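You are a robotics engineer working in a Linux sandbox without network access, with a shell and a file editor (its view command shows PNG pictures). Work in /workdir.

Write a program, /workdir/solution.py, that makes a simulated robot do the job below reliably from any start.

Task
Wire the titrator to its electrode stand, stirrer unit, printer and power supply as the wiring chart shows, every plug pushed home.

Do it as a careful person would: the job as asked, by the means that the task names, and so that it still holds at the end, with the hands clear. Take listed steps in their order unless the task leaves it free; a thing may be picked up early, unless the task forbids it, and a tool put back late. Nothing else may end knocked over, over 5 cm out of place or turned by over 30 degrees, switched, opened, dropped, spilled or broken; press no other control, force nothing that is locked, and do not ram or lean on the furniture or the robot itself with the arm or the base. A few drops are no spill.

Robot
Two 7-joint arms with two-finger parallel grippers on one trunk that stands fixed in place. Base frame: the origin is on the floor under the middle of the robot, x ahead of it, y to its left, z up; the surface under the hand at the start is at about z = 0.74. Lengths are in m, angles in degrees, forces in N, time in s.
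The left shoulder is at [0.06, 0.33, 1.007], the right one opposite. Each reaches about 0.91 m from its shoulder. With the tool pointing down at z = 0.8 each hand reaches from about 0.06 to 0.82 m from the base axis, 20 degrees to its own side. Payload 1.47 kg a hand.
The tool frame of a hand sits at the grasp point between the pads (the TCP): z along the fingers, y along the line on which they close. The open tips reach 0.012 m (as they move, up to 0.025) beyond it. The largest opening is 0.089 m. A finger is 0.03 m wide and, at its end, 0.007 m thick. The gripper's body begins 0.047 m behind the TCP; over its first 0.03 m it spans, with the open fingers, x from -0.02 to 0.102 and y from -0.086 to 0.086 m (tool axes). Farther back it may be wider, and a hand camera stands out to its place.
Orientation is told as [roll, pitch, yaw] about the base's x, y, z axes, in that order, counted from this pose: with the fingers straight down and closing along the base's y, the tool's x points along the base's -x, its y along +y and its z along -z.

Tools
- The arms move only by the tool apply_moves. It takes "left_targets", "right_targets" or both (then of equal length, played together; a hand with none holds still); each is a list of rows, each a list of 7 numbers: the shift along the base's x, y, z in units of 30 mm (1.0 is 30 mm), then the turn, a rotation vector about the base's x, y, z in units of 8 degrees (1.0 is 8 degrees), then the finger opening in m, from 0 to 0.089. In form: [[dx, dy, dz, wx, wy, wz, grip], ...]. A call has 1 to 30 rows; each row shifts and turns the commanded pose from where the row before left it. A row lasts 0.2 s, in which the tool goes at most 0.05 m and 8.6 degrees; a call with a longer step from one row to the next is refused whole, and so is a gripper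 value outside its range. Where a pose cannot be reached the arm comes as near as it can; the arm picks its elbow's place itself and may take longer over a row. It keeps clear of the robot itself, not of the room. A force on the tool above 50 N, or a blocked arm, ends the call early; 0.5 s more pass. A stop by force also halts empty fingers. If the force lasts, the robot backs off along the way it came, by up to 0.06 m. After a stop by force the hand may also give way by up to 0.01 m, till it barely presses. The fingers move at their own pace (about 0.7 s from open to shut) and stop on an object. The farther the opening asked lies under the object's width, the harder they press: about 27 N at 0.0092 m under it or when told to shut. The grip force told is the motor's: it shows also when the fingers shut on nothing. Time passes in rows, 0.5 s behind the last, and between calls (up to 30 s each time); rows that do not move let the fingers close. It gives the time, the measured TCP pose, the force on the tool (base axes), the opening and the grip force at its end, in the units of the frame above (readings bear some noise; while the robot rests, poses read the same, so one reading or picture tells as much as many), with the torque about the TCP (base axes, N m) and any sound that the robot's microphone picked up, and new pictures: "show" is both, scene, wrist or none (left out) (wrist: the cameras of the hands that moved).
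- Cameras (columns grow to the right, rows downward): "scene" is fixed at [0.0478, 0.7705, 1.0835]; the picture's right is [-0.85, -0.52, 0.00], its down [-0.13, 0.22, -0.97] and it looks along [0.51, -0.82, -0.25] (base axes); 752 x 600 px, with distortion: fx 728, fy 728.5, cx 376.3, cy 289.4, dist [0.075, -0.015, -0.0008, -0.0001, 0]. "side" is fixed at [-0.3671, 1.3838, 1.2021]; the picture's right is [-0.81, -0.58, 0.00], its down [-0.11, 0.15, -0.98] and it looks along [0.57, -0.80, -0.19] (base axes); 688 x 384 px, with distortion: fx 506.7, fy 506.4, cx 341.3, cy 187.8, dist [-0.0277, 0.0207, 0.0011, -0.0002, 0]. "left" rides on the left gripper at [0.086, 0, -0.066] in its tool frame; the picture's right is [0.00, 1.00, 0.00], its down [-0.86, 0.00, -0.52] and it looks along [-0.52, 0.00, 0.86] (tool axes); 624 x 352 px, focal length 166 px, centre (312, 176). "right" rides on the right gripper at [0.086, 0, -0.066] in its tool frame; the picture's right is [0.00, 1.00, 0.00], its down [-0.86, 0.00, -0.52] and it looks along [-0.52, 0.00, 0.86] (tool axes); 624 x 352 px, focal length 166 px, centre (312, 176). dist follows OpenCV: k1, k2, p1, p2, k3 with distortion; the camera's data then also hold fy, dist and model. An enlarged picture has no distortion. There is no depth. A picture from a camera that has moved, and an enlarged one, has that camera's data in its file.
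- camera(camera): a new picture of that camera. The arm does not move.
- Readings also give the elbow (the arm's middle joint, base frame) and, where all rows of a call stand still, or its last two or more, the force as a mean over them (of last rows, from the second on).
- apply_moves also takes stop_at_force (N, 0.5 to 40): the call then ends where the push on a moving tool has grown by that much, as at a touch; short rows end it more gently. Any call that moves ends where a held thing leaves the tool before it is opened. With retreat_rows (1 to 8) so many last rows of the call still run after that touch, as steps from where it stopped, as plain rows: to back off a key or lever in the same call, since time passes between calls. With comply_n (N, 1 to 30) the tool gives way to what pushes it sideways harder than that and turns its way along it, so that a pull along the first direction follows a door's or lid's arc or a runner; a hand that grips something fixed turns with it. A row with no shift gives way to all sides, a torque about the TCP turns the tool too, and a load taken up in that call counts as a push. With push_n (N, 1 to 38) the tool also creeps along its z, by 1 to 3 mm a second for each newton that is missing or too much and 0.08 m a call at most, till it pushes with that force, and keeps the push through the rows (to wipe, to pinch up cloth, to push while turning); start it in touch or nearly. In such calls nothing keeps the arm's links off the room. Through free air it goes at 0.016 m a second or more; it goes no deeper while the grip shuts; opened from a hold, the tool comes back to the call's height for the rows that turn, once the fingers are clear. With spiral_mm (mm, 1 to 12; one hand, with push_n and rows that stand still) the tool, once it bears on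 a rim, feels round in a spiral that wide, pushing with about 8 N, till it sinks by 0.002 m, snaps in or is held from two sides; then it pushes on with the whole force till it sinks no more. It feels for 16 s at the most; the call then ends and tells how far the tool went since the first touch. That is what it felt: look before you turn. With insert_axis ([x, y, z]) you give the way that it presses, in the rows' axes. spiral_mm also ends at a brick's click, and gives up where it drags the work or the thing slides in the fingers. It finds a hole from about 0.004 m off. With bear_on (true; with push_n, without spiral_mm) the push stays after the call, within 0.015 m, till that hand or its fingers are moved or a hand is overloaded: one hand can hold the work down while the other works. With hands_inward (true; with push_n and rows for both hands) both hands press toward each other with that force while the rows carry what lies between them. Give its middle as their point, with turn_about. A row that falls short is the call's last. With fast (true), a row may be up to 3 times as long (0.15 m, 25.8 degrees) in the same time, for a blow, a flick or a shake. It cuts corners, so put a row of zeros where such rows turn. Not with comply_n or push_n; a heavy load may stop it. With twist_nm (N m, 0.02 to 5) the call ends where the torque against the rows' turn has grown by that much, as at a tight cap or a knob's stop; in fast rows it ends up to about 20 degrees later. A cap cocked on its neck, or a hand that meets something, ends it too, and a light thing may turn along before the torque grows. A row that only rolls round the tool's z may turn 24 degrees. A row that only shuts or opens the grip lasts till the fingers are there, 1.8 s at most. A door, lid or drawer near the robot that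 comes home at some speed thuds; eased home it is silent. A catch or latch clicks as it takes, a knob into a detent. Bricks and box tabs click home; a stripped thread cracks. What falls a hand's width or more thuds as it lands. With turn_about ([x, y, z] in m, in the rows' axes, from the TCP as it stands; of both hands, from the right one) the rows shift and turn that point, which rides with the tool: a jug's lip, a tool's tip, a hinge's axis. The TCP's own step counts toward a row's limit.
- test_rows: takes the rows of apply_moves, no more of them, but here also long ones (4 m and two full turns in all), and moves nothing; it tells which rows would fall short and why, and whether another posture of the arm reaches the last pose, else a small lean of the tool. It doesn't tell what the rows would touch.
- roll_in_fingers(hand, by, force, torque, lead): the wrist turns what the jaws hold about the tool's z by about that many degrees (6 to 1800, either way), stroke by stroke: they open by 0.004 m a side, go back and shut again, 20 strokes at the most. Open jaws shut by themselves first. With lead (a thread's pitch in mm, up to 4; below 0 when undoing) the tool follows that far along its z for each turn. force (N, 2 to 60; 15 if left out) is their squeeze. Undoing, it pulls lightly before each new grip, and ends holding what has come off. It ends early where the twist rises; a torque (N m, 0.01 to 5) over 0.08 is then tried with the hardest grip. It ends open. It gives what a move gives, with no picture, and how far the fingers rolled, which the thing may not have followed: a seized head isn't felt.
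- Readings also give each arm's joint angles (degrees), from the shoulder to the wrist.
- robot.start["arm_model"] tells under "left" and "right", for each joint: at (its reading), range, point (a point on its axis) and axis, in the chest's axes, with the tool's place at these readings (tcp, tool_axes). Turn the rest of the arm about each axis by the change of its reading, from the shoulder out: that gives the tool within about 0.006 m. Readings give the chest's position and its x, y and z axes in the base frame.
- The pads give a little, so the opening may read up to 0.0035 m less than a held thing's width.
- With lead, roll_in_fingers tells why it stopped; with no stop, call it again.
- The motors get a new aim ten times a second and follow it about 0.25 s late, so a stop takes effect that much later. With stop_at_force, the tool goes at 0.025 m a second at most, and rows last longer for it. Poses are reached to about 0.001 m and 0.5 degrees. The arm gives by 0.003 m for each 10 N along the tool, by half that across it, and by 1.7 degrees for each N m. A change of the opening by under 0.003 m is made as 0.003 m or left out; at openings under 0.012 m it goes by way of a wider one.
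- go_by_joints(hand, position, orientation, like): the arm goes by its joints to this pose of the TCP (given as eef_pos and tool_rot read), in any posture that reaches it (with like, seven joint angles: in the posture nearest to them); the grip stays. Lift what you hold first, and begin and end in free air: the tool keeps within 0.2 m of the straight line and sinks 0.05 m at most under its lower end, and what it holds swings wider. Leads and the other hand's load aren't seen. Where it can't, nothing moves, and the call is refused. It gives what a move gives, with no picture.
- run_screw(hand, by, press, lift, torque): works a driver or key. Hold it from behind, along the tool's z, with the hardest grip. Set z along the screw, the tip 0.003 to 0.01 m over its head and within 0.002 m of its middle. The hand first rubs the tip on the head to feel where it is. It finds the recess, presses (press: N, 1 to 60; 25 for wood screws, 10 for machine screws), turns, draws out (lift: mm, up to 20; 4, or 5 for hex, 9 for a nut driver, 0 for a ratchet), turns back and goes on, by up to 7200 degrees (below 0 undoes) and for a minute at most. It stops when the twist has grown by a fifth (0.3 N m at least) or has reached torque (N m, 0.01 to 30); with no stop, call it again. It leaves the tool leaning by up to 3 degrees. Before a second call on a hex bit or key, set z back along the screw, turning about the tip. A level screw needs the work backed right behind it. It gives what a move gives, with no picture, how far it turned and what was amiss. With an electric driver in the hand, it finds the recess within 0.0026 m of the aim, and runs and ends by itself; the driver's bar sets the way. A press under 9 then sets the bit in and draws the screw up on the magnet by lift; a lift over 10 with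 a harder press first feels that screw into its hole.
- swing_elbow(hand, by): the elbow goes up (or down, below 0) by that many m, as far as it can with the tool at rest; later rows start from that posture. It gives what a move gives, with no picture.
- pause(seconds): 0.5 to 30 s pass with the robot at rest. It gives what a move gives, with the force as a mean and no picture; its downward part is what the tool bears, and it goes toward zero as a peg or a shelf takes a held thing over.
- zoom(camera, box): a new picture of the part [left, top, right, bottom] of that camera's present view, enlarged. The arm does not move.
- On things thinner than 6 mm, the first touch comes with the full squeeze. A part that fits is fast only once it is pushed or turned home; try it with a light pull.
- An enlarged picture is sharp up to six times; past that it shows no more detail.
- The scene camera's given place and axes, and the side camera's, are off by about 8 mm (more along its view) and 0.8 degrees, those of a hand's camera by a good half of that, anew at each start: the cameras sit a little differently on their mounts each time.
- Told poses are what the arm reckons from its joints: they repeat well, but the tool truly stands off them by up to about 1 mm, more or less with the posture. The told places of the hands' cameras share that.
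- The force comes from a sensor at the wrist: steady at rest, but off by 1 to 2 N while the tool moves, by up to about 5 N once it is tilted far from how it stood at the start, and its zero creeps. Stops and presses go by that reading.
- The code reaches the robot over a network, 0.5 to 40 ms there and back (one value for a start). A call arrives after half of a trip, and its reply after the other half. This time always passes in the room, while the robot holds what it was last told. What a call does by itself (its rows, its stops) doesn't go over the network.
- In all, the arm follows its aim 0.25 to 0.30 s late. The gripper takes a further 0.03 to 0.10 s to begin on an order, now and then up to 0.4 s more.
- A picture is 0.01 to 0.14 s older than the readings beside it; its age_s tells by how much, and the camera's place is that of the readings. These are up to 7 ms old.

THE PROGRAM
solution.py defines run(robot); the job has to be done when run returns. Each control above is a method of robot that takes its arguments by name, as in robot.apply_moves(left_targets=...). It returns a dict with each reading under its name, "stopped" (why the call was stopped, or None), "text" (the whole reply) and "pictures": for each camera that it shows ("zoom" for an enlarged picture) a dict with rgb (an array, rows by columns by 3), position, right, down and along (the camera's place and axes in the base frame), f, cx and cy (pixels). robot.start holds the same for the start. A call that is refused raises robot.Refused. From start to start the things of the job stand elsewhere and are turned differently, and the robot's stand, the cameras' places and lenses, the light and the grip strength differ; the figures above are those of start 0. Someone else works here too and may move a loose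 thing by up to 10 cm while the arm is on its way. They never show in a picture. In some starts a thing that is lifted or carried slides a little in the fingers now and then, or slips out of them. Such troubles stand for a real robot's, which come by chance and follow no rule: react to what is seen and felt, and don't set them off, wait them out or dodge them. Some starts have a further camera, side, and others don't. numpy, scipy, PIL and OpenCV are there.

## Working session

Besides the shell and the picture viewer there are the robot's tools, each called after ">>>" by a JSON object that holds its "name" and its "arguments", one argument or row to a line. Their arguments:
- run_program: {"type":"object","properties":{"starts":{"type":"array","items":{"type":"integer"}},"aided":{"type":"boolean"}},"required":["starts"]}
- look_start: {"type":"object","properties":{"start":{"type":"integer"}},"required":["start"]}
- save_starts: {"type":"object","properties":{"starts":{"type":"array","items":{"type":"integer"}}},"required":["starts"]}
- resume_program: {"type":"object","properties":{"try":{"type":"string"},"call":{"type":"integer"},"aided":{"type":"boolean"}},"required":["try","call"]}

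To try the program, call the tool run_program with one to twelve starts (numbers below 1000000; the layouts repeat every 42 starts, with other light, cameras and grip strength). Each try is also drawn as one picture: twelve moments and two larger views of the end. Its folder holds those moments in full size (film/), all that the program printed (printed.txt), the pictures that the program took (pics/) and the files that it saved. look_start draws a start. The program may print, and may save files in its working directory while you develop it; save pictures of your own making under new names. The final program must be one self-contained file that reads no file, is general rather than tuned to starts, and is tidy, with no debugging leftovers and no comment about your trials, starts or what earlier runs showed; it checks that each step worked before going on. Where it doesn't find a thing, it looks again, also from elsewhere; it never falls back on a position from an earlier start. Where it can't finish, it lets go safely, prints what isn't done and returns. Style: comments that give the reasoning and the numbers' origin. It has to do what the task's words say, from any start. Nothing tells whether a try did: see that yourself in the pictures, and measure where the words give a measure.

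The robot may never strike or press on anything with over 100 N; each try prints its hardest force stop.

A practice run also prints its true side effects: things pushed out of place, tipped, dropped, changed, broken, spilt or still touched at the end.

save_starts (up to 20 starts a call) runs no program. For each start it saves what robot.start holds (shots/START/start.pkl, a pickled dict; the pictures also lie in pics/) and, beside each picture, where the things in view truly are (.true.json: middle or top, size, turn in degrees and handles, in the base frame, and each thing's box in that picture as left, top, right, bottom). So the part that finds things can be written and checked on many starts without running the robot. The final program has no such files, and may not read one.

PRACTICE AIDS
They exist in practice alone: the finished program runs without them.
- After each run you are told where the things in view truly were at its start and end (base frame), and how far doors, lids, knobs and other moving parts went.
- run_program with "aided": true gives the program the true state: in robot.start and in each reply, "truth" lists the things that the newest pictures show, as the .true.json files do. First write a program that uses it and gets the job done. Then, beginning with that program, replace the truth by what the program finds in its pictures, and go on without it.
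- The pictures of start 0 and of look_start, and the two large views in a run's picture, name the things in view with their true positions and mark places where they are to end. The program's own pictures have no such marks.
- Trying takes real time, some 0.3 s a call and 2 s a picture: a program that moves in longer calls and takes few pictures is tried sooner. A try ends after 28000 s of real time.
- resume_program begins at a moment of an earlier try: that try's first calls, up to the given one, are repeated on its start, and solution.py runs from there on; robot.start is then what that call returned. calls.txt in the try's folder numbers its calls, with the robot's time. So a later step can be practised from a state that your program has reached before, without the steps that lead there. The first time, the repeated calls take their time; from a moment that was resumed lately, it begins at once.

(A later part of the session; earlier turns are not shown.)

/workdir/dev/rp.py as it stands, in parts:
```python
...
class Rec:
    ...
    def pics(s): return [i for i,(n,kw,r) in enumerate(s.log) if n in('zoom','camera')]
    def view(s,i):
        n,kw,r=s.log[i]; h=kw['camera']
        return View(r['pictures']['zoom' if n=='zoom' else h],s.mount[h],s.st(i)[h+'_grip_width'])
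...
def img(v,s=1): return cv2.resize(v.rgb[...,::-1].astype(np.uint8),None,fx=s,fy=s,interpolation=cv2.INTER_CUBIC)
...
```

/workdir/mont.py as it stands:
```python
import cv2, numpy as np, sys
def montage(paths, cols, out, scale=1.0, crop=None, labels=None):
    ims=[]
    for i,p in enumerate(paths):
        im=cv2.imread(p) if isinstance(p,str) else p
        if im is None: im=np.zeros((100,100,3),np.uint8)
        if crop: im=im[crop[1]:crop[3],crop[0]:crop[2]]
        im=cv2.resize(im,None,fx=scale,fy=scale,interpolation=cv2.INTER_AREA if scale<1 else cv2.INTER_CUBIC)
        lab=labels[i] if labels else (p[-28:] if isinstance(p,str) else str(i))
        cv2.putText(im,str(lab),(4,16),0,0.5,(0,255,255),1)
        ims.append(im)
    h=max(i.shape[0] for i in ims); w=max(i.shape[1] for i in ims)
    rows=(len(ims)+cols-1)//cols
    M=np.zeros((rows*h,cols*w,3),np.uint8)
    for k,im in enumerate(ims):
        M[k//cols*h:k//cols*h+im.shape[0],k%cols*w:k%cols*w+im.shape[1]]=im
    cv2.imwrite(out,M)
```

```bash
cd /workdir && python3 dev/ev.py 011 | cut -c1-200 | head -90; echo; grep -n "" runs/011_start9/dbg.txt | grep -v "push " | cut -c1-210 | sed -n 1,70p
```

```text
011_start0 connects 11 calls 401 real 1046 home 1 0 1 1 2 2 1 1 | 
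    entries 183:-36,0,30(0/293) 315:-12,0,23(23/146)
    [45] TROUBLE the red plug has slid in the fingers
    [67] TROUBLE the red plug has to be taken anew
    [194] TROUBLE the black plug has to be taken anew
011_start3 connects 17 calls 519 real 1367 home 2 2 1 1 1 1 2 | Not done: the black lead is not plugged into the titrator.
    entries 100:-36,0,30(0/349) 117:12,0,30(3/62) 318:12,0,23(64/159) 333:0,0,23(118/157) 354:36,0,30(6/194) 375:24,0,30(0/199) 396:0,32,23(34/87) 411:0,32,30(103/425) 426:0,32,23(2/337)
    [106] TROUBLE the fingers missed the red plug
    [167] TROUBLE the red plug is not squarely in the fingers
    [322] TROUBLE the fingers met something beside the black plug
    [343] TROUBLE the black plug is not squarely in the fingers
    [364] TROUBLE the black plug is not squarely in the fingers
    [385] TROUBLE the black plug is not squarely in the fingers
    [400] TROUBLE the fingers met something beside the black plug
    [415] TROUBLE the fingers met something beside the black plug
    [430] TROUBLE the fingers met something beside the black plug
    [440] TROUBLE the black plug is not where it was seen
011_start5 connects 8 calls 317 real 907 home 2 2 2 2 3 2 2 2 | 
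    entries 239:0,0,23(0/40)
011_start9 connects 9 calls 425 real 973 home 2 1 1 2 2 1 2 | Not done: the yellow lead is not plugged into the stirrer unit.
    entries 29:24,0,30(0/105) 272:36,0,30(0/330)
    [166] TROUBLE the black plug is not where it was seen
    [178] TROUBLE the yellow plug is out of reach
    [190] TROUBLE the yellow plug is out of reach
    [202] TROUBLE the yellow plug is out of reach
    [249] TROUBLE the yellow plug is out of reach
    [261] TROUBLE the yellow plug is out of reach
    [316] TROUBLE the plug slipped out of the fingers
    [364] TROUBLE the yellow plug is out of reach
    [376] TROUBLE the yellow plug is out of reach
    [388] TROUBLE the yellow plug is out of reach
    [400] TROUBLE the yellow plug is out of reach
    [412] TROUBLE the yellow plug is out of reach
    [424] TROUBLE the yellow plug is out of reach
011_start13 connects 11 calls 377 real 1048 home 2 2 2 3 1 2 3 1 | 
    entries 158:-24,0,30(0/240) 173:-12,0,30(9/249) 188:-36,0,30(0/259) 297:-12,0,23(0/85)
    [45] TROUBLE the black plug has slid in the fingers
    [162] TROUBLE the fingers met something beside the yellow plug
    [177] TROUBLE the fingers met something beside the yellow plug
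011_start16 connects 8 calls 313 real 856 home 2 1 2 -4 2 2 | Not done: the red lead is not plugged into the titrator. / Not done: the yellow lead is not plugged into the stirrer unit. / Not done: the
    entries 63:-12,0,30(0/30) 99:24,0,30(0/266) 133:-36,0,23(305/490) 148:-24,0,23(352/486) 163:-48,0,23(343/486)
    [137] TROUBLE the fingers met something beside the red plug
    [152] TROUBLE the fingers met something beside the red plug
    [169] TROUBLE the fingers missed the red plug
    [181] TROUBLE the yellow plug is out of reach
    [185] TROUBLE the black plug is out of reach
    [197] TROUBLE the yellow plug is out of reach
    [209] TROUBLE the yellow plug is out of reach
    [213] TROUBLE the black plug is out of reach
    [252] TROUBLE the black plug is out of reach
    [290] TROUBLE the red plug is out of reach
    [294] TROUBLE the red plug is out of reach
    [298] TROUBLE the red plug is out of reach
    [302] TROUBLE the black plug is out of reach
    [306] TROUBLE the black plug is out of reach
    [310] TROUBLE the black plug is out of reach
011_start19 connects 7 calls 321 real 848 home 2 2 2 2 2 3 2 | Not done: the blue lead is not plugged into the printer.
    entries 63:12,0,30(0/138) 133:-24,0,30(5/262)
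    [270] TROUBLE the blue plug is out of reach
    [274] TROUBLE the blue plug is out of reach
    [278] TROUBLE the blue plug is out of reach
    [282] TROUBLE the blue plug is out of reach
    [286] TROUBLE the blue plug is out of reach
    [290] TROUBLE the blue plug is out of reach
    [294] TROUBLE the blue plug is out of reach
    [298] TROUBLE the blue plug is out of reach
    [302] TROUBLE the blue plug is out of reach
    [306] TROUBLE the blue plug is out of reach
    [310] TROUBLE the blue plug is out of reach
    [314] TROUBLE the blue plug is out of reach
    [318] TROUBLE the blue plug is out of reach
011_start22 connects 11 calls 395 real 1038 home 2 1 2 1 2 2 1 1 | 
    entries 29:24,0,30(0/80) 65:0,-32,30(0/77) 172:-12,0,30(0/20) 200:-36,0,30(3/197) 237:12,0,30(0/92)
    [189] TROUBLE the blue plug has slid in the fingers
    [285] TROUBLE the yellow plug is not squarely in the fingers
    [341] TROUBLE the yellow plug is not squarely in the fingers

1:[6] left calibrated 0.85 [6.3 0.2 -4.4|0.1 -0.1 0.1]
2:[15] right calibrated 0.87 [4.2 -0.6 10.4|0.3 0.1 -0.3]
3:[18] survey sti 0.88 [566.0 301.9 786.0|0.0 0.0 0.0] tit 0.88 [542.0 105.7 786.0|0.0 0.0 -6.0] pri 0.85 [566.0 -99.4 786.0|0.0 0.0 0.0] pow 0.78 [569.0 -229.4 786.0|0.0 0.0 0.0] ele 0.76 [560.0 426.9 786.0|0.
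4:[22] plugs red 0.82 [454.2 142.2 746.5|0.0 0.0 10.0] 46 0.82 [455.6 139.0 746.5|0.0 0.0 20.0] 29 0.79 [435.2 195.2 746.5|0.0 0.0 20.0] 46 0.75 [437.6 190.0 746.5|0.0 0.0 10.0] 9
5:[22] plugs yellow 0.75 [445.2 353.2 746.5|0.0 0.0 30.0] 46 0.72 [474.2 307.2 746.5|0.0 0.0 30.0] 46
6:[22] plugs blue 0.75 [450.6 -209.0 746.5|0.0 0.0 -30.0] 46 0.74 [480.6 -162.0 746.5|0.0 0.0 -30.0] 46
7:[22] plugs black 0.81 [474.6 -34.0 746.5|0.0 0.0 10.0] 46 0.77 [477.6 -87.0 746.5|0.0 0.0 10.0] 46 0.55 [472.2 -26.8 746.5|0.0 0.0 10.0] 14 0.49 [480.2 -79.8 746.5|0.0 0.0 -10.0] 1
8:[22] plan 0.73 red>ele red>tit blu>tit bla>pow blu>pri bla>tit yel>tit yel>sti
9:[24] CONNECT left red>ele [435.2 195.2 746.5|0.0 0.0 20.0] [-8.0 0.0 20.5|0.0 0.0 0.0]
10:[26] above 0.85 [0.1 -3.0 0.0|0.0 0.0 -5.6] 1.00
11:[29] hover [-0.7 -0.0 0.0|0.0 0.0 -0.0] 1.00
12:[29] entry [24. 0. 30.] 0 direct 105
13:[31] down [-0.4 0.1 -0.5|0.2 -0.1 -0.0] False
14:[33] held 16.00 27.90 [7.2 -0.1 -22.7|-0.0 2.0 0.5] 1.00
15:[37] face electrode stand 0.75 fit [0.9 -0.1 1.0|-0.1 0.1 -1.0] 1.00
16:[40] lineup hold [7.3 -0.0 -22.8|-0.1 2.4 0.3] 1.00 face [-0.5 1.8 -1.7|0.1 -0.1 -0.0] 1.00
17:[42] touch [2. 0.01 -0.71] [0.2 0. 0.]
25:[49] pushed True 8.21 slid -0.20
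26:[56] plugs red 0.81 [461.4 154.7 746.5|0.0 0.0 -60.0] 46 0.76 [462.8 153.8 746.5|0.0 0.0 -60.0] 10
27:[56] plugs yellow 0.79 [444.4 352.7 746.5|0.0 0.0 30.0] 46 0.76 [473.4 305.7 746.5|0.0 0.0 30.0] 46
28:[56] plugs blue 0.78 [449.8 -208.2 746.5|0.0 0.0 -30.0] 46 0.74 [479.8 -161.2 746.5|0.0 0.0 -30.0] 46
29:[56] plugs black 0.83 [474.8 -33.2 746.5|0.0 0.0 10.0] 46 0.78 [476.8 -88.2 746.5|0.0 0.0 0.0] 46 0.55 [472.4 -28.3 746.5|0.0 0.0 10.0] 14 0.41 [482.4 -80.3 746.5|0.0 0.0 -10.0] 1
30:[56] plan 1.27 yel>tit yel>sti red>tit blu>tit bla>pow blu>pri bla>tit
31:[58] CONNECT left yel>tit [473.4 305.7 746.5|0.0 0.0 30.0] [-8.0 -0.0 20.5|0.0 0.0 0.0]
32:[60] above 0.87 [1.7 -0.8 0.0|0.0 0.0 -1.8] 1.00
33:[63] hover [-1.0 1.1 0.0|0.0 0.0 -0.0] 1.00
34:[63] entry [0. 0. 30.] 0 direct 0
35:[65] down [0.1 0.2 -0.4|0.0 0.3 -0.0] False
36:[67] held 16.00 28.20 [7.4 -0.0 -20.2|-0.0 1.2 -0.0] 1.00
37:[71] face titrator 0.87 fit [-1.6 -0.1 1.9|-0.0 -0.0 0.9] 0.99
38:[74] lineup hold [7.2 0.0 -20.0|-0.0 1.3 0.1] 1.00 face [-0.1 -1.1 -1.9|-0.0 0.0 0.3] 0.88
39:[76] touch [2.74 -0.16 -0.66] [-0.58 -0.25 -0.8]
46:[82] pushed True 7.97 slid 0.57
47:[89] plugs red 0.84 [458.0 159.4 746.5|0.0 0.0 -60.0] 46 0.67 [459.9 156.4 746.5|0.0 0.0 -60.0] 11
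48:[89] plugs yellow 0.81 [445.0 353.4 746.5|0.0 0.0 30.0] 46
49:[89] plugs blue 0.77 [449.9 -208.6 746.5|0.0 0.0 -30.0] 46 0.72 [480.9 -162.6 746.5|0.0 0.0 -30.0] 46
50:[89] plugs black 0.81 [474.9 -33.6 746.5|0.0 0.0 10.0] 46 0.79 [477.9 -88.6 746.5|0.0 0.0 0.0] 46 0.57 [472.0 -27.6 746.5|0.0 0.0 10.0] 14 0.46 [479.0 -81.6 746.5|0.0 0.0 0.0] 2
51:[89] plan 2.21 red>tit blu>tit bla>pow blu>pri bla>tit yel>sti
52:[91] CONNECT left red>tit [458.0 159.4 746.5|0.0 0.0 -60.0] [-8.0 -0.0 20.5|0.0 0.0 0.0]
53:[93] above 0.90 [1.6 -0.1 0.0|0.0 0.0 1.5] 1.00
54:[96] hover [2.0 -3.3 0.0|0.0 0.0 0.2] 1.00
55:[96] entry [0. 0. 30.] 0 direct 0
56:[98] down [0.4 0.3 -0.6|-0.0 0.1 0.2] False
57:[100] held 16.00 28.20 [7.3 -0.0 -19.8|-0.1 -0.1 0.5] 1.00
58:[105] face titrator 0.79 fit [-0.1 3.2 2.5|0.0 0.0 -0.4] 0.97
59:[108] lineup hold [7.6 -0.0 -20.1|-0.1 0.2 0.1] 1.00 face [0.2 -0.7 -2.4|0.0 -0.0 -0.1] 1.00
60:[110] touch [2.79 -0.56 -1.42] [0.19 0.12 -2.]
67:[116] pushed True 7.91 slid -0.44
68:[123] plugs red
69:[123] plugs yellow 0.77 [478.6 361.8 746.5|0.0 0.0 70.0] 46
70:[123] plugs blue 0.77 [449.9 -208.5 746.5|0.0 0.0 -30.0] 46 0.74 [480.9 -161.5 746.5|0.0 0.0 -30.0] 46
71:[123] plugs black 0.82 [473.9 -33.5 746.5|0.0 0.0 10.0] 46 0.77 [477.9 -86.5 746.5|0.0 0.0 10.0] 46 0.56 [471.6 -28.2 746.5|0.0 0.0 10.0] 14 0.48 [480.6 -81.2 746.5|0.0 0.0 -10.0] 1
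72:[123] plan 0.70 blu>tit bla>pow blu>pri bla>tit yel>sti
73:[125] CONNECT right blu>tit [480.9 -161.5 746.5|0.0 0.0 -30.0] [-8.0 -0.0 20.5|0.0 0.0 0.0]
74:[127] above 0.88 [0.6 -0.7 0.0|0.0 0.0 -3.0] 1.00
75:[130] hover [-1.3 -2.7 0.0|0.0 0.0 -0.0] 1.00
76:[130] entry [0. 0. 30.] 0 direct 0
77:[132] down [-0.4 -0.5 0.4|-0.1 -0.0 0.0] False
78:[134] held 16.00 27.80 [8.1 -0.0 -21.0|-0.1 0.1 -0.4] 1.00
79:[138] face titrator 0.77 fit [0.3 -5.4 2.3|0.1 0.0 0.2] 0.88
80:[141] lineup hold [8.2 -0.0 -21.1|-0.1 0.2 -0.3] 1.00 face [0.3 2.0 -2.8|0.1 -0.1 -0.3] 0.81
81:[145] touch [1.46 -0.97 -0.52] [-0.61 0.04 -2.2]
90:[153] pushed True 14.61 slid 1.31
91:[160] plugs red
92:[160] plugs yellow 0.77 [478.7 361.4 746.5|0.0 0.0 70.0] 46
93:[160] plugs blue 0.75 [453.1 -207.0 746.5|0.0 0.0 -50.0] 46
94:[160] plugs black 0.55 [455.1 -39.0 746.5|0.0 0.0 -10.0] 46
95:[160] plan 0.81 bla>tit blu>pri yel>sti
96:[162] CONNECT right bla>tit [455.1 -39.0 746.5|0.0 0.0 -10.0] [-8.0 0.0 20.5|0.0 0.0 0.0]
97:[164] above 0.45 [-8.4 1.0 0.0|0.0 0.0 177.4] 0.33
```

```bash
cd /workdir && cat > dev/t18.py <<'E'
import sys; sys.path.insert(0,'dev')
from rp import *
for run,rng in (('011_start9',(172,179)),('011_start16',(175,186)),('011_start19',(266,271))):
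    R=Rec(run)
    print('=====',run)
    for i in range(*rng):
        n,kw,r=R.log[i]
        print(i,n,list(kw.keys()))
        if n=='test_rows': print('    ',np.round(list(kw.values())[0],2).tolist()); print('    ',r['text'][:700])
E
python3 dev/t18.py
```

```text
===== 011_start9
172 test_rows ['left_targets']
     [[1.03, 0.85, -1.38, -0.0, -0.02, 4.37, 0.03], [1.03, 0.85, -1.38, -0.0, -0.02, 4.37, 0.03], [0.0, 0.0, -5.0, 0.0, 0.0, 0.0, 0.03], [0.0, 0.0, 0.0, 0.0, 0.0, -0.62, 0.03]]
     left hand would fall short: row 2, 3, 4 (row 2: joint 2, 7 at its end (1 is at the shoulder); short by 0.022 m and 13.0 degrees; another posture of the arm reaches the last pose)
173 apply_moves ['left_targets']
174 test_rows ['right_targets']
     [[2.42, 14.25, -2.71, 0.0, -0.01, 4.37, 0.03], [2.42, 14.25, -2.71, 0.0, -0.01, 4.37, 0.03], [0.0, 0.0, -5.0, 0.0, 0.0, 0.0, 0.03], [0.0, 0.0, 0.0, 0.0, 0.0, 0.62, 0.03]]
     right hand would fall short: row 2, 3, 4 (row 2: joint 1 at its end (1 is at the shoulder); short by 0.256 m and 20.0 degrees; no clear posture reaches the last pose from here)
175 test_rows ['right_targets']
     [[2.42, 14.25, -2.71, -0.01, -0.0, -6.88, 0.03], [2.42, 14.25, -2.71, -0.01, -0.0, -6.88, 0.03], [0.0, 0.0, -5.0, 0.0, 0.0, 0.0, 0.03], [0.0, 0.0, 0.0, 0.0, 0.0, 0.62, 0.03]]
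     right hand would fall short: row 2, 3, 4 (row 2: the arm is stretched; short by 0.111 m and 14.0 degrees; no clear posture reaches the last pose from here)
176 test_rows ['left_targets']
     [[2.35, -2.46, -2.68, -0.57, -0.82, 4.34, 0.03], [2.35, -2.46, -2.68, -0.57, -0.82, 4.34, 0.03], [0.0, 0.0, -5.0, 0.0, 0.0, 0.0, 0.03], [0.0, 0.0, 0.0, 0.16, 0.0, -0.6, 0.03]]
     left hand would fall short: row 2, 3, 4 (row 2: joint 7 at its end (1 is at the shoulder); short by 0.038 m and 10.0 degrees; another posture of the arm reaches the last pose)
177 test_rows ['right_targets']
     [[2.33, 14.25, -2.67, -0.57, -0.82, 4.34, 0.03], [2.33, 14.25, -2.67, -0.57, -0.82, 4.34, 0.03], [0.0, 0.0, -5.0, 0.0, 0.0, 0.0, 0.03], [0.0, 0.0, 0.0, -0.16, 0.0, 0.6, 0.03]]
     right hand would fall short: row 2, 3, 4 (row 2: joint 7 at its end (1 is at the shoulder); short by 0.072 m and 6.0 degrees; no clear posture reaches the last pose from here; it does with the tool turned by [28.0, -8.0, 8.0] degrees about the base axes)
178 test_rows ['right_targets']
     [[2.33, 14.25, -2.67, 0.89, -0.63, -6.84, 0.03], [2.33, 14.25, -2.67, 0.89, -0.63, -6.84, 0.03], [0.0, 0.0, -5.0, 0.0, 0.0, 0.0, 0.03], [0.0, 0.0, 0.0, -0.16, 0.0, 0.6, 0.03]]
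     right hand would fall short: row 2, 3, 4 (row 2: the arm is stretched; short by 0.063 m and 8.0 degrees; no clear posture reaches the last pose from here; it does with the tool turned by [28.0, -8.0, 7.0] degrees about the base axes)
===== 011_start16
175 test_rows ['left_targets']
     [[0.28, 1.01, -1.38, 0.01, -0.01, 3.75, 0.03], [0.28, 1.01, -1.38, 0.01, -0.01, 3.75, 0.03], [0.0, 0.0, -5.0, 0.0, 0.0, 0.0, 0.03], [0.0, 0.0, 0.0, 0.0, 0.0, -0.62, 0.03]]
     left hand would fall short: row 3 (row 3: joint 2, 7 at its end (1 is at the shoulder); short by 0.087 m and 0.0 degrees; another posture of the arm reaches the last pose)
176 apply_moves ['left_targets']
177 test_rows ['right_targets']
     [[1.16, 14.38, -2.72, -0.01, 0.0, 3.75, 0.03], [1.16, 14.38, -2.72, -0.01, 0.0, 3.75, 0.03], [0.0, 0.0, -5.0, 0.0, 0.0, 0.0, 0.03], [0.0, 0.0, 0.0, 0.0, 0.0, 0.63, 0.03]]
     right hand would fall short: row 2, 3, 4 (row 2: joint 7 at its end (1 is at the shoulder); short by 0.077 m and 5.0 degrees; no clear posture reaches the last pose from here; it does with the tool turned by [27.0, -13.0, 0.0] degrees about the base axes)
178 test_rows ['right_targets']
     [[0.78, 9.58, -1.81, 0.0, 0.01, -5.0, 0.03], [0.78, 9.58, -1.81, 0.0, 0.01, -5.0, 0.03], [0.78, 9.58, -1.81, 0.0, 0.01, -5.0, 0.03], [0.0, 0.0, -5.0, 0.0, 0.0, 0.0, 0.03], [0.0, 0.0, 0.0, 0.0, 0.0, 0.63, 0.03]]
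     right hand would fall short: row 3, 4, 5 (row 3: the arm is stretched; short by 0.075 m and 10.0 degrees; no clear posture reaches the last pose from here; it does with the tool turned by [27.0, -13.0, 0.0] degrees about the base axes)
179 test_rows ['left_targets']
     [[1.08, -2.33, -2.68, -0.49, -0.82, 3.73, 0.03], [1.08, -2.33, -2.68, -0.49, -0.82, 3.73, 0.03], [0.0, 0.0, -5.0, 0.0, 0.0, 0.0, 0.03], [0.0, 0.0, 0.0, 0.16, 0.0, -0.6, 0.03]]
     left hand would fall short: row 3, 4 (row 3: joint 2, 7 at its end (1 is at the shoulder); short by 0.131 m and 0.0 degrees; another posture of the arm reaches the last pose)
180 test_rows ['right_targets']
     [[1.08, 14.38, -2.68, -0.5, -0.85, 3.73, 0.03], [1.08, 14.38, -2.68, -0.5, -0.85, 3.73, 0.03], [0.0, 0.0, -5.0, 0.0, 0.0, 0.0, 0.03], [0.0, 0.0, 0.0, -0.16, 0.0, 0.6, 0.03]]
     right hand would fall short: row 2, 3, 4 (row 2: joint 7 at its end (1 is at the shoulder); short by 0.042 m and 3.0 degrees; no clear posture reaches the last pose from here; it does with the tool turned by [27.0, 10.0, 7.0] degrees about the base axes)
181 test_rows ['right_targets']
     [[0.72, 9.58, -1.79, 0.66, -0.37, -4.97, 0.03], [0.72, 9.58, -1.79, 0.66, -0.37, -4.97, 0.03], [0.72, 9.58, -1.79, 0.66, -0.37, -4.97, 0.03], [0.0, 0.0, -5.0, 0.0, 0.0, 0.0, 0.03], [0.0, 0.0, 0.0, -0.16, 0.0, 0.6, 0.03]]
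     right hand would fall short: row 3, 4, 5 (row 3: the arm is stretched; short by 0.036 m and 5.0 degrees; no clear posture reaches the last pose from here; it does with the tool turned by [27.0, 10.0, 7.0] degrees about the base axes)
182 apply_moves ['left_targets']
183 zoom ['camera', 'box']
184 apply_moves ['right_targets']
185 zoom ['camera', 'box']
===== 011_start19
266 apply_moves ['right_targets']
267 apply_moves ['right_targets']
268 zoom ['camera', 'box']
269 apply_moves ['left_targets']
270 zoom ['camera', 'box']
```

```bash
cd /workdir && rm -f v/m1.png; python3 - <<'E'
import sys; sys.path.insert(0,'dev')
from rp import *
ims=[];lab=[]
for run,idx in (('011_start9',[158,160,164]),('011_start16',[20,22,128,131,175,287]),('011_start19',[20,22,269])):
    R=Rec(run); P=R.pics()
    for i in idx:
        j=min(P,key=lambda p:abs(p-i)); ims.append(img(R.view(j))); lab.append(run[9:]+':%d'%j)
montage(ims,3,'v/m1.png',1,labels=lab)
E
```

```text
(no output)
```

View /workdir/v/m1.png

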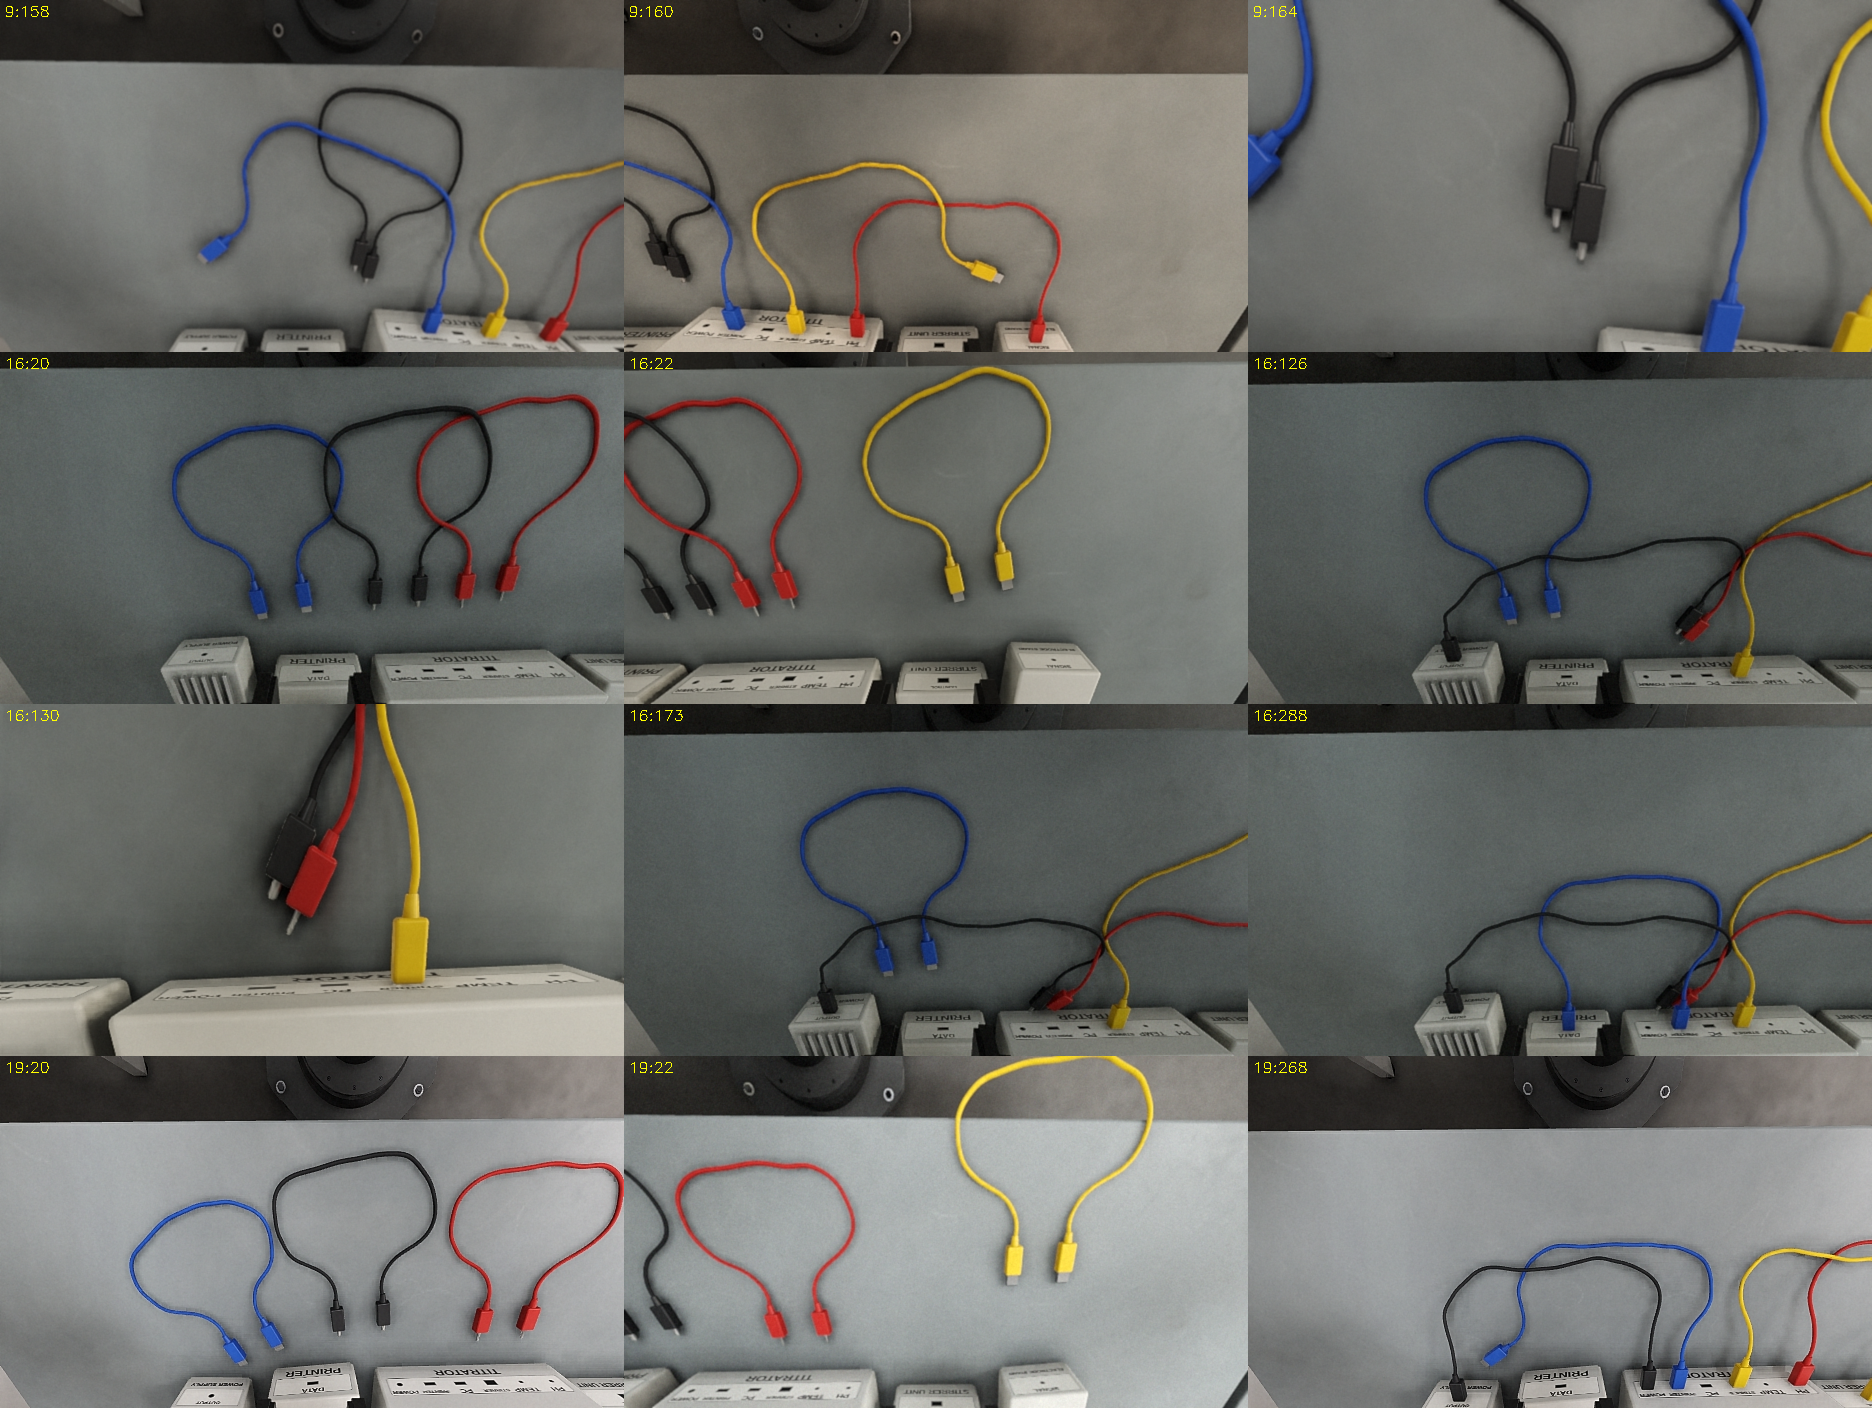

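```bash
cd /workdir && cat > dev/t18.py <<'E'
import sys; sys.path.insert(0,'dev')
from rp import *
R=Rec('011_start9')
st=R.log[0][2]
am=st['arm_model']
for s in('left','right'):
    print(s,{k:v for k,v in am[s].items() if k!='joints'} if isinstance(am[s],dict) else '')
    for j in (am[s]['joints'] if isinstance(am[s],dict) and 'joints' in am[s] else []): print('   ',j)
print([k for k in st.keys()])
for i,(n,kw,r) in enumerate(R.log[:180]):
    if isinstance(r,dict) and 'left_joint angles' in r and (i==0 or 'left_targets' in kw) and (i<60 or i>155):
        print(i,np.round(r['left_eef_pos'],3),np.round(r['left_tool_rot']),np.round(r['left_joint angles']),np.round(r['left_elbow'],2))
E
python3 dev/t18.py
```

```text
left {'at': [-100.2, -19.84, 37.32, 118.51, 12.06, 77.97, 112.81], 'range': [[-175.0, 175.0], [-116.0, 118.0], [-175.0, 175.0], [-3.0, 181.0], [-175.0, 175.0], [-95.0, 178.0], [-175.0, 175.0]], 'point': [[0.06, 0.33, 0.0], [0.06, 0.33, 0.0], [0.0776, 0.2321, 0.2756], [0.102, 0.2764, 0.2898], [0.2531, 0.5934, 0.2912], [0.2531, 0.5934, 0.2912], [0.2824, 0.6632, 0.194]], 'axis': [[0.0, 0.0, -1.0], [-0.9842, -0.1772, 0.0], [-0.0601, 0.334, -0.9407], [-0.8837, 0.4204, 0.2058], [-0.3792, -0.9007, 0.2119], [-0.9215, 0.3883, 0.0016], [0.0029, 0.0027, 1.0]], 'slides': [False, False, False, False, False, False, False], 'tcp': [0.2819, 0.6628, 0.0442], 'tool_axes': [[-1.0, 0.0006, 0.0029], [0.0006, 1.0, -0.0027], [-0.0029, -0.0027, -1.0]]}
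right {'at': [36.52, -9.08, 3.44, 105.15, 0.56, 83.97, -140.2], 'range': [[-175.0, 175.0], [-116.0, 118.0], [-175.0, 175.0], [-3.0, 181.0], [-175.0, 175.0], [-95.0, 178.0], [-175.0, 175.0]], 'point': [[0.06, -0.33, 0.0], [0.06, -0.33, 0.0], [0.0228, -0.3575, 0.2893], [0.0626, -0.3242, 0.2976], [0.3298, -0.1001, 0.3383], [0.3298, -0.1001, 0.3383], [0.3881, -0.0514, 0.2413]], 'axis': [[0.0, 0.0, 1.0], [-0.5951, 0.8036, 0.0], [-0.1268, -0.0939, 0.9875], [-0.6416, 0.767, -0.0095], [0.7633, 0.6372, -0.106], [-0.6408, 0.7677, 0.0003], [-0.0009, -0.0003, -1.0]], 'slides': [False, False, False, False, False, False, False], 'tcp': [0.388, -0.0515, 0.0915], 'tool_axes': [[-1.0, -0.0008, 0.0009], [-0.0008, 1.0, -0.0003], [-0.0009, -0.0003, -1.0]]}
['stopped', 'text', 'time', 'left_eef_pos', 'left_tool_rot', 'left_force', 'left_ft_torque', 'left_grip_width', 'left_gripper_force', 'left_joint angles', 'left_elbow', 'right_eef_pos', 'right_tool_rot', 'right_force', 'right_ft_torque', 'right_grip_width', 'right_gripper_force', 'right_joint angles', 'right_elbow', 'chest position', 'chest axes', 'truth', 'pictures', 'arm_model']
0 [0.28 0.66 1.05] [-0.  0.  0.] [-100.  -20.   37.  118.   12.   78.  113.] [0.1  0.28 1.3 ]
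2 [0.4  0.2  0.88] [0. 0. 0.] [-63. -60.  74. 141.  58.  77. 156.] [-0.01  0.09  1.17]
3 [0.4  0.2  0.88] [0. 0. 0.] [-63. -60.  73. 141.  58.  76. 156.] [-0.01  0.09  1.17]
5 [0.4  0.2  0.88] [0. 0. 0.] [-63. -60.  73. 141.  58.  76. 156.] [-0.01  0.09  1.17]
7 [0.38 0.17 0.92] [ -0. -35.   0.] [-17. -61.  65. 165.  62.  33. 175.] [-0.16  0.21  1.17]
10 [0.33 0.5  1.08] [ 0.  0. -0.] [-53. -32.  15. 127.   8.  85. 139.] [0.   0.23 1.28]
21 [0.41 0.31 1.  ] [ 0. -0. -0.] [-44. -32.  39. 134.  21.  73. 165.] [-0.01  0.22  1.28]
25 [0.52 0.2  1.  ] [0. 0. 0.] [-84. -27.  87. 108.  28.  75. 175.] [0.1  0.2  1.27]
27 [0.43 0.19 0.92] [ 0. -0. 14.] [-65. -52.  72. 133.  50.  75. 176.] [0.01 0.11 1.2 ]
28 [0.43 0.19 0.82] [ 0. -0. 14.] [-72. -56.  88. 138.  65.  66. 169.] [0.03 0.08 1.17]
30 [0.45 0.2  0.82] [-0.  0. 14.] [-78. -56.  91. 134.  64.  67. 168.] [0.06 0.08 1.17]
31 [0.43 0.19 0.77] [ 0. -0. 14.] [-76. -57.  98. 139.  72.  61. 167.] [0.05 0.08 1.16]
32 [0.43 0.19 0.77] [ 0. -0. 14.] [-76. -57.  98. 139.  72.  61. 167.] [0.05 0.08 1.16]
35 [0.43 0.19 0.88] [ 0. -0. 14.] [-67. -55.  78. 136.  56.  73. 173.] [0.02 0.1  1.18]
36 [0.48 0.37 0.88] [ -0. -30.   0.] [-77. -43.  75. 152.  87.  39. 113.] [0.07 0.13 1.23]
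38 [0.5  0.43 0.83] [ 0. -2. -2.] [-115.  -44.   97.  129.   56.   58.  126.] [0.2  0.16 1.21]
39 [0.51 0.43 0.81] [-0. -2. -1.] [-120.  -46.  102.  127.   59.   57.  126.] [0.21 0.16 1.2 ]
41 [0.52 0.43 0.81] [ 0. -2. -1.] [-121.  -47.  103.  125.   59.   57.  126.] [0.22 0.17 1.2 ]
42 [0.53 0.43 0.81] [ 0. -2. -1.] [-122.  -48.  104.  124.   59.   57.  127.] [0.22 0.17 1.2 ]
43 [0.53 0.43 0.81] [ 0. -2. -1.] [-123.  -48.  104.  123.   59.   58.  127.] [0.22 0.17 1.19]
44 [0.53 0.43 0.81] [ 0. -2. -1.] [-123.  -48.  104.  123.   59.   57.  127.] [0.22 0.17 1.19]
45 [0.53 0.43 0.81] [-0. -2. -1.] [-124.  -48.  105.  122.   59.   58.  127.] [0.23 0.17 1.19]
46 [0.54 0.43 0.81] [-0. -2. -1.] [-124.  -48.  105.  122.   59.   58.  127.] [0.23 0.17 1.19]
47 [0.54 0.43 0.81] [ 0. -2. -2.] [-124.  -48.  105.  122.   59.   58.  127.] [0.23 0.17 1.19]
48 [0.54 0.43 0.81] [ 0. -2. -1.] [-124.  -48.  105.  121.   59.   58.  128.] [0.23 0.17 1.19]
49 [0.54 0.43 0.81] [ 0. -3. -1.] [-124.  -48.  105.  122.   60.   57.  127.] [0.23 0.17 1.19]
50 [0.54 0.43 0.81] [ 0. -3. -1.] [-124.  -48.  105.  122.   60.   57.  127.] [0.23 0.17 1.19]
51 [0.54 0.43 0.86] [ 0. -3. -1.] [-119.  -46.   97.  120.   54.   62.  130.] [0.21 0.17 1.21]
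52 [0.54 0.43 0.92] [ 0. -3. -1.] [-115.  -43.   89.  117.   48.   69.  133.] [0.19 0.17 1.22]
53 [0.41 0.31 1.  ] [ 0. -0.  0.] [-74. -56.  55. 132.  43.  88. 144.] [0.04 0.1  1.2 ]
59 [0.56 0.3  1.  ] [-0.  0.  0.] [-106.  -44.   84.  102.   44.   86.  151.] [0.17 0.15 1.22]
159 [0.41 0.3  1.  ] [0. 0. 0.] [-70. -50.  55. 131.  39.  85. 149.] [0.03 0.12 1.22]
161 [0.33 0.5  1.08] [-0. -0.  0.] [-80. -39.  32. 126.  20.  89. 126.] [0.06 0.18 1.26]
169 [0.41 0.3  1.  ] [0. 0. 0.] [-70. -50.  55. 131.  39.  85. 149.] [0.03 0.12 1.22]
173 [0.33 0.5  1.08] [0. 0. 0.] [-79. -39.  32. 126.  20.  89. 126.] [0.06 0.18 1.26]
179 [0.41 0.3  1.  ] [ 0. -0. -0.] [-69. -50.  54. 132.  39.  84. 148.] [0.03 0.12 1.22]
```

```bash
cd /workdir && f(){ echo "== $1"; grep -v " push \| plugs \|plan" runs/011_start$1/dbg.txt | awk -v a=$2 -v b=$3 '{i=substr($1,2)+0; if(i>=a&&i<=b) print}' | cut -c1-170; }; f 0 22 70; f 0 176 196; f 13 22 46; f 22 165 190; f 22 268 342; f 9 298 317; f 3 92 170;  grep -h inspect runs/011_start*/dbg.txt | awk '{printf "%s %s %s | ", $3,$4,$5} NR%8==0{print ""}'
```

```text
== 0
[24] CONNECT left red>ele [534.1 69.3 746.5|0.0 0.0 20.0] [-8.0 0.0 20.5|0.0 0.0 0.0]
[26] above 0.85 [-0.1 -1.4 0.0|0.0 0.0 -4.4] 1.00
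[29] hover [-1.4 1.5 0.0|0.0 0.0 0.3] 1.00
[29] entry [0. 0. 30.] 0 direct 0
[31] down [0.9 0.6 -0.4|0.3 0.4 0.1] False
[33] held 15.90 26.50 [5.4 0.0 -20.4|-0.0 2.4 0.4] 1.00
[37] face electrode stand 0.75 fit [0.2 0.1 1.0|-0.1 0.1 -0.0] 0.99
[40] lineup hold [4.0 0.0 -20.2|-0.0 0.0 0.2] 0.98 face [-0.5 -0.2 -2.0|0.1 -0.1 0.0] 0.84
[45] TROUBLE the red plug has slid in the fingers
[51] CONNECT right red>tit [545.4 29.2 746.5|0.0 0.0 -80.0] [-8.0 0.0 20.5|0.0 0.0 0.0]
[53] above 0.94 [2.8 -1.9 0.0|0.0 0.0 -0.3] 1.00
[56] hover [2.4 -2.6 0.0|0.0 0.0 -0.1] 1.00
[56] entry [0. 0. 30.] 0 direct 0
[58] down [0.0 -0.1 -0.3|0.0 -0.1 0.1] False
[60] held 15.90 26.50 [6.9 -0.0 -20.2|-0.0 0.3 -0.0] 1.00
[67] TROUBLE the red plug has to be taken anew
== 0
[178] CONNECT right bla>tit [604.1 -51.6 746.5|0.0 0.0 50.0] [-11.3 3.9 22.5|-11.5 -9.6 0.0]
[180] above 0.55 [-2.6 -2.6 0.0|0.0 0.0 12.9] 0.44
[183] hover [2.3 4.9 0.0|0.0 0.0 -5.9] 0.64
[183] entry [-36. 0. 30.] 0 direct 293
[185] down [-0.8 0.7 -1.0|0.2 0.1 0.4] False
[187] held 16.60 27.00 [6.6 0.5 -26.6|11.4 9.6 0.2] 0.77
[194] TROUBLE the black plug has to be taken anew
== 13
[24] CONNECT right bla>pow [441.4 -146.0 746.5|0.0 0.0 30.0] [-8.0 -0.0 20.5|0.0 0.0 0.0]
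[26] above 0.75 [7.6 0.1 0.0|0.0 0.0 4.1] 0.49
[29] hover [-5.4 6.3 0.0|0.0 0.0 -0.0] 0.96
[29] entry [0. 0. 30.] 0 direct 0
[31] down [0.4 0.4 -0.1|-0.1 -0.3 0.2] False
[33] held 16.00 28.20 [4.1 -0.7 -19.2|-0.1 -4.5 0.3] 0.65
[37] face power supply 0.82 fit [-2.6 0.8 0.7|0.0 0.1 -0.8] 1.00
[40] lineup hold [3.4 -0.9 -20.3|-0.1 -4.2 0.4] 0.76 face [0.0 -0.4 -2.0|-0.0 -0.2 -0.0] 0.86
[45] TROUBLE the black plug has slid in the fingers
== 22
[167] CONNECT right blu>pri [346.4 -343.4 746.5|0.0 0.0 20.0] [-8.0 0.0 20.5|0.0 0.0 0.0]
[169] above 0.86 [0.7 -0.9 0.0|0.0 0.0 -0.9] 0.92
[172] hover [-2.0 2.2 0.0|0.0 0.0 -0.1] 0.82
[172] entry [-12. 0. 30.] 0 direct 20
[174] down [-0.3 -0.2 0.0|0.1 0.2 -0.0] False
[176] held 15.90 28.40 [17.1 -0.0 -23.0|0.0 -0.9 0.4] 0.69
[181] face printer 0.87 fit [-4.4 0.9 2.3|0.0 0.1 2.0] 1.00
[184] lineup hold [17.0 0.1 -23.0|0.0 -0.2 0.6] 1.00 face [-1.1 -1.0 -2.7|-0.0 -0.0 0.0] 0.85
[189] TROUBLE the blue plug has slid in the fingers
== 22
[269] CONNECT left yel>tit [459.4 153.2 746.5|0.0 0.0 50.0] [-11.3 3.9 22.5|-11.5 -9.6 0.0]
[271] above 0.90 [-0.1 -0.5 0.0|0.0 0.0 2.0] 1.00
[274] hover [1.2 3.2 0.0|0.0 0.0 0.2] 0.96
[274] entry [0. 0. 30.] 5 direct 5
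[276] down [0.7 -0.1 1.2|0.0 0.2 0.3] True
[278] held 17.30 27.70 [5.7 0.6 -25.1|11.5 9.3 0.5] 0.97
[285] TROUBLE the yellow plug is not squarely in the fingers
[291] CONNECT left yel>tit [428.6 128.8 746.5|0.0 0.0 30.0] [-8.0 -0.0 20.5|0.0 0.0 0.0]
[293] above 0.88 [1.0 -1.9 0.0|0.0 0.0 3.2] 1.00
[296] hover [-0.2 2.4 0.0|0.0 0.0 0.1] 1.00
[296] entry [-12. 0. 30.] 0 direct 0
[298] down [-0.1 -0.4 0.3|0.1 -0.4 0.4] False
[300] held 15.90 27.80 [6.9 0.0 -20.8|-0.1 0.5 0.3] 1.00
[305] face titrator 0.85 fit [-1.2 5.6 2.5|-0.1 -0.1 0.0] 1.00
[308] lineup hold [6.8 0.0 -20.6|-0.1 0.3 0.2] 0.81 face [0.7 -1.8 -2.5|0.0 0.1 -0.0] 1.00
[310] touch [2.37 -0.05 -0.31] [-0.73 1.93 0.]
[317] pushed True 10.18 slid 0.54
[326] CONNECT left yel>sti [440.0 195.6 746.5|0.0 0.0 60.0] [-10.6 4.5 22.8|-13.0 -7.5 0.0]
[328] above 0.89 [0.6 -0.2 0.0|0.0 0.0 2.6] 1.00
[331] hover [1.7 3.4 0.0|0.0 0.0 0.1] 0.98
[331] entry [0. 0. 30.] 0 direct 0
[333] down [0.7 -0.7 1.0|-0.2 -0.4 0.1] False
[335] held 17.30 28.00 [5.8 0.6 -24.7|12.8 7.1 0.5] 0.99
[341] TROUBLE the yellow plug is not squarely in the fingers
== 9
[302] CONNECT right bla>pow [426.9 -34.5 746.5|0.0 0.0 10.0] [-8.0 -0.0 20.5|0.0 0.0 0.0]
[304] above 0.74 [6.0 1.3 0.0|0.0 0.0 1.0] 0.56
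[307] hover [-6.4 1.2 0.0|0.0 0.0 1.5] 0.99
[307] entry [0. 0. 30.] 0 direct 0
[309] down [0.8 0.4 -0.3|0.2 0.1 0.0] False
[311] held 16.00 27.90 [6.7 -0.1 -20.2|0.0 -0.4 0.0] 0.77
[316] TROUBLE the plug slipped out of the fingers
== 3
[95] CONNECT left red>ele [438.7 113.5 746.5|0.0 0.0 30.0] [-8.0 -0.0 20.5|0.0 0.0 0.0]
[97] above 0.74 [0.3 1.8 0.0|0.0 0.0 -3.5] 0.87
[100] hover [-0.2 1.3 0.0|0.0 0.0 0.4] 0.90
[100] entry [-36. 0. 30.] 0 direct 349
[102] down [-0.5 0.5 -0.5|-0.2 0.1 0.2] False
[106] TROUBLE the fingers missed the red plug
[112] CONNECT left red>ele [463.2 130.1 746.5|0.0 0.0 30.0] [-8.0 -0.0 20.5|0.0 0.0 0.0]
[114] above 0.90 [-0.9 -2.2 0.0|0.0 0.0 -1.7] 1.00
[117] hover [0.2 1.8 0.0|0.0 0.0 0.0] 1.00
[117] entry [12. 0. 30.] 3 direct 62
[119] down [0.5 0.2 -1.0|-0.0 -0.2 -0.1] False
[121] held 16.00 28.30 [7.3 0.1 -21.7|-0.1 -0.4 0.1] 1.00
[125] face electrode stand 0.72 fit [-1.6 0.9 2.2|-0.0 0.1 -0.0] 1.00
[128] lineup hold [6.9 0.1 -21.2|-0.2 0.5 0.2] 0.59 face [0.6 1.2 -2.6|0.0 -0.1 0.0] 1.00
[132] touch [0.23 -0.65 -0.62] [-0.5 0.5 0.2]
[143] pushed True 7.50 slid 12.42
[152] CONNECT left red>tit [515.3 84.2 746.5|0.0 0.0 -60.0] [-10.6 -4.5 22.8|13.0 -7.5 0.0]
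[154] above 0.88 [-1.4 0.9 0.0|0.0 0.0 2.5] 1.00
[157] hover [2.8 -3.0 0.0|0.0 0.0 -0.5] 0.80
[157] entry [0. 0. 30.] 0 direct 0
[159] down [-0.2 0.5 1.9|0.0 -0.3 -0.2] True
[161] held 17.20 28.30 [6.2 -0.4 -25.7|-12.8 6.0 -0.4] 0.93
[167] TROUBLE the red plug is not squarely in the fingers
yel>tit -0.94 1.00 | red>tit -1.29 1.00 | yel>sti -0.27 1.00 | red>ele -0.55 1.00 | bla>pow -0.50 0.75 | blu>pri -0.26 1.00 | bla>tit -0.71 0.81 | blu>tit -0.40 1.00 | 
yel>tit -0.12 0.90 | red>tit -0.72 0.97 | yel>sti -0.38 1.00 | red>ele -0.34 0.54 | bla>pow -0.08 0.64 | blu>pri 0.12 1.00 | bla>tit -0.99 0.69 | blu>tit -1.11 1.00 | 
yel>tit -1.40 1.00 | red>tit -1.14 1.00 | yel>sti 0.26 1.00 | red>ele -0.41 1.00 | bla>pow -0.33 0.71 | blu>pri -0.23 1.00 | bla>tit -0.05 0.68 | blu>tit -0.36 1.00 | 
yel>tit -0.18 1.00 | red>tit 0.86 0.54 | yel>sti -0.17 1.00 | red>ele -0.70 0.91 | bla>pow -0.63 0.67 | blu>pri -0.38 1.00 | bla>tit 4.78 0.12 | bla>tit 4.83 0.10 | 
blu>tit -1.30 1.00 | yel>tit -0.02 1.00 | red>tit 0.71 0.54 | yel>sti 0.12 1.00 | red>ele -0.73 0.96 | bla>pow -0.90 0.64 | blu>pri -0.12 1.00 | bla>tit 4.59 0.12 | 
bla>tit 4.44 0.12 | blu>tit -1.16 1.00 | yel>tit 0.10 1.00 | red>tit 1.18 0.54 | yel>sti 0.15 0.21 | yel>sti 0.17 1.00 | red>ele -0.65 0.95 | bla>pow -0.78 0.72 | 
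blu>pri -0.34 1.00 | bla>tit 4.36 0.12 | bla>tit 4.83 0.12 | blu>tit -1.03 1.00 | yel>tit -1.21 1.00 | red>tit -1.14 1.00 | yel>sti -0.65 1.00 | red>ele -0.79 1.00 | 
bla>pow -1.21 0.73 | blu>pri 1.40 0.98 | bla>tit -1.03 0.71 | blu>tit -1.11 1.00 | 
```

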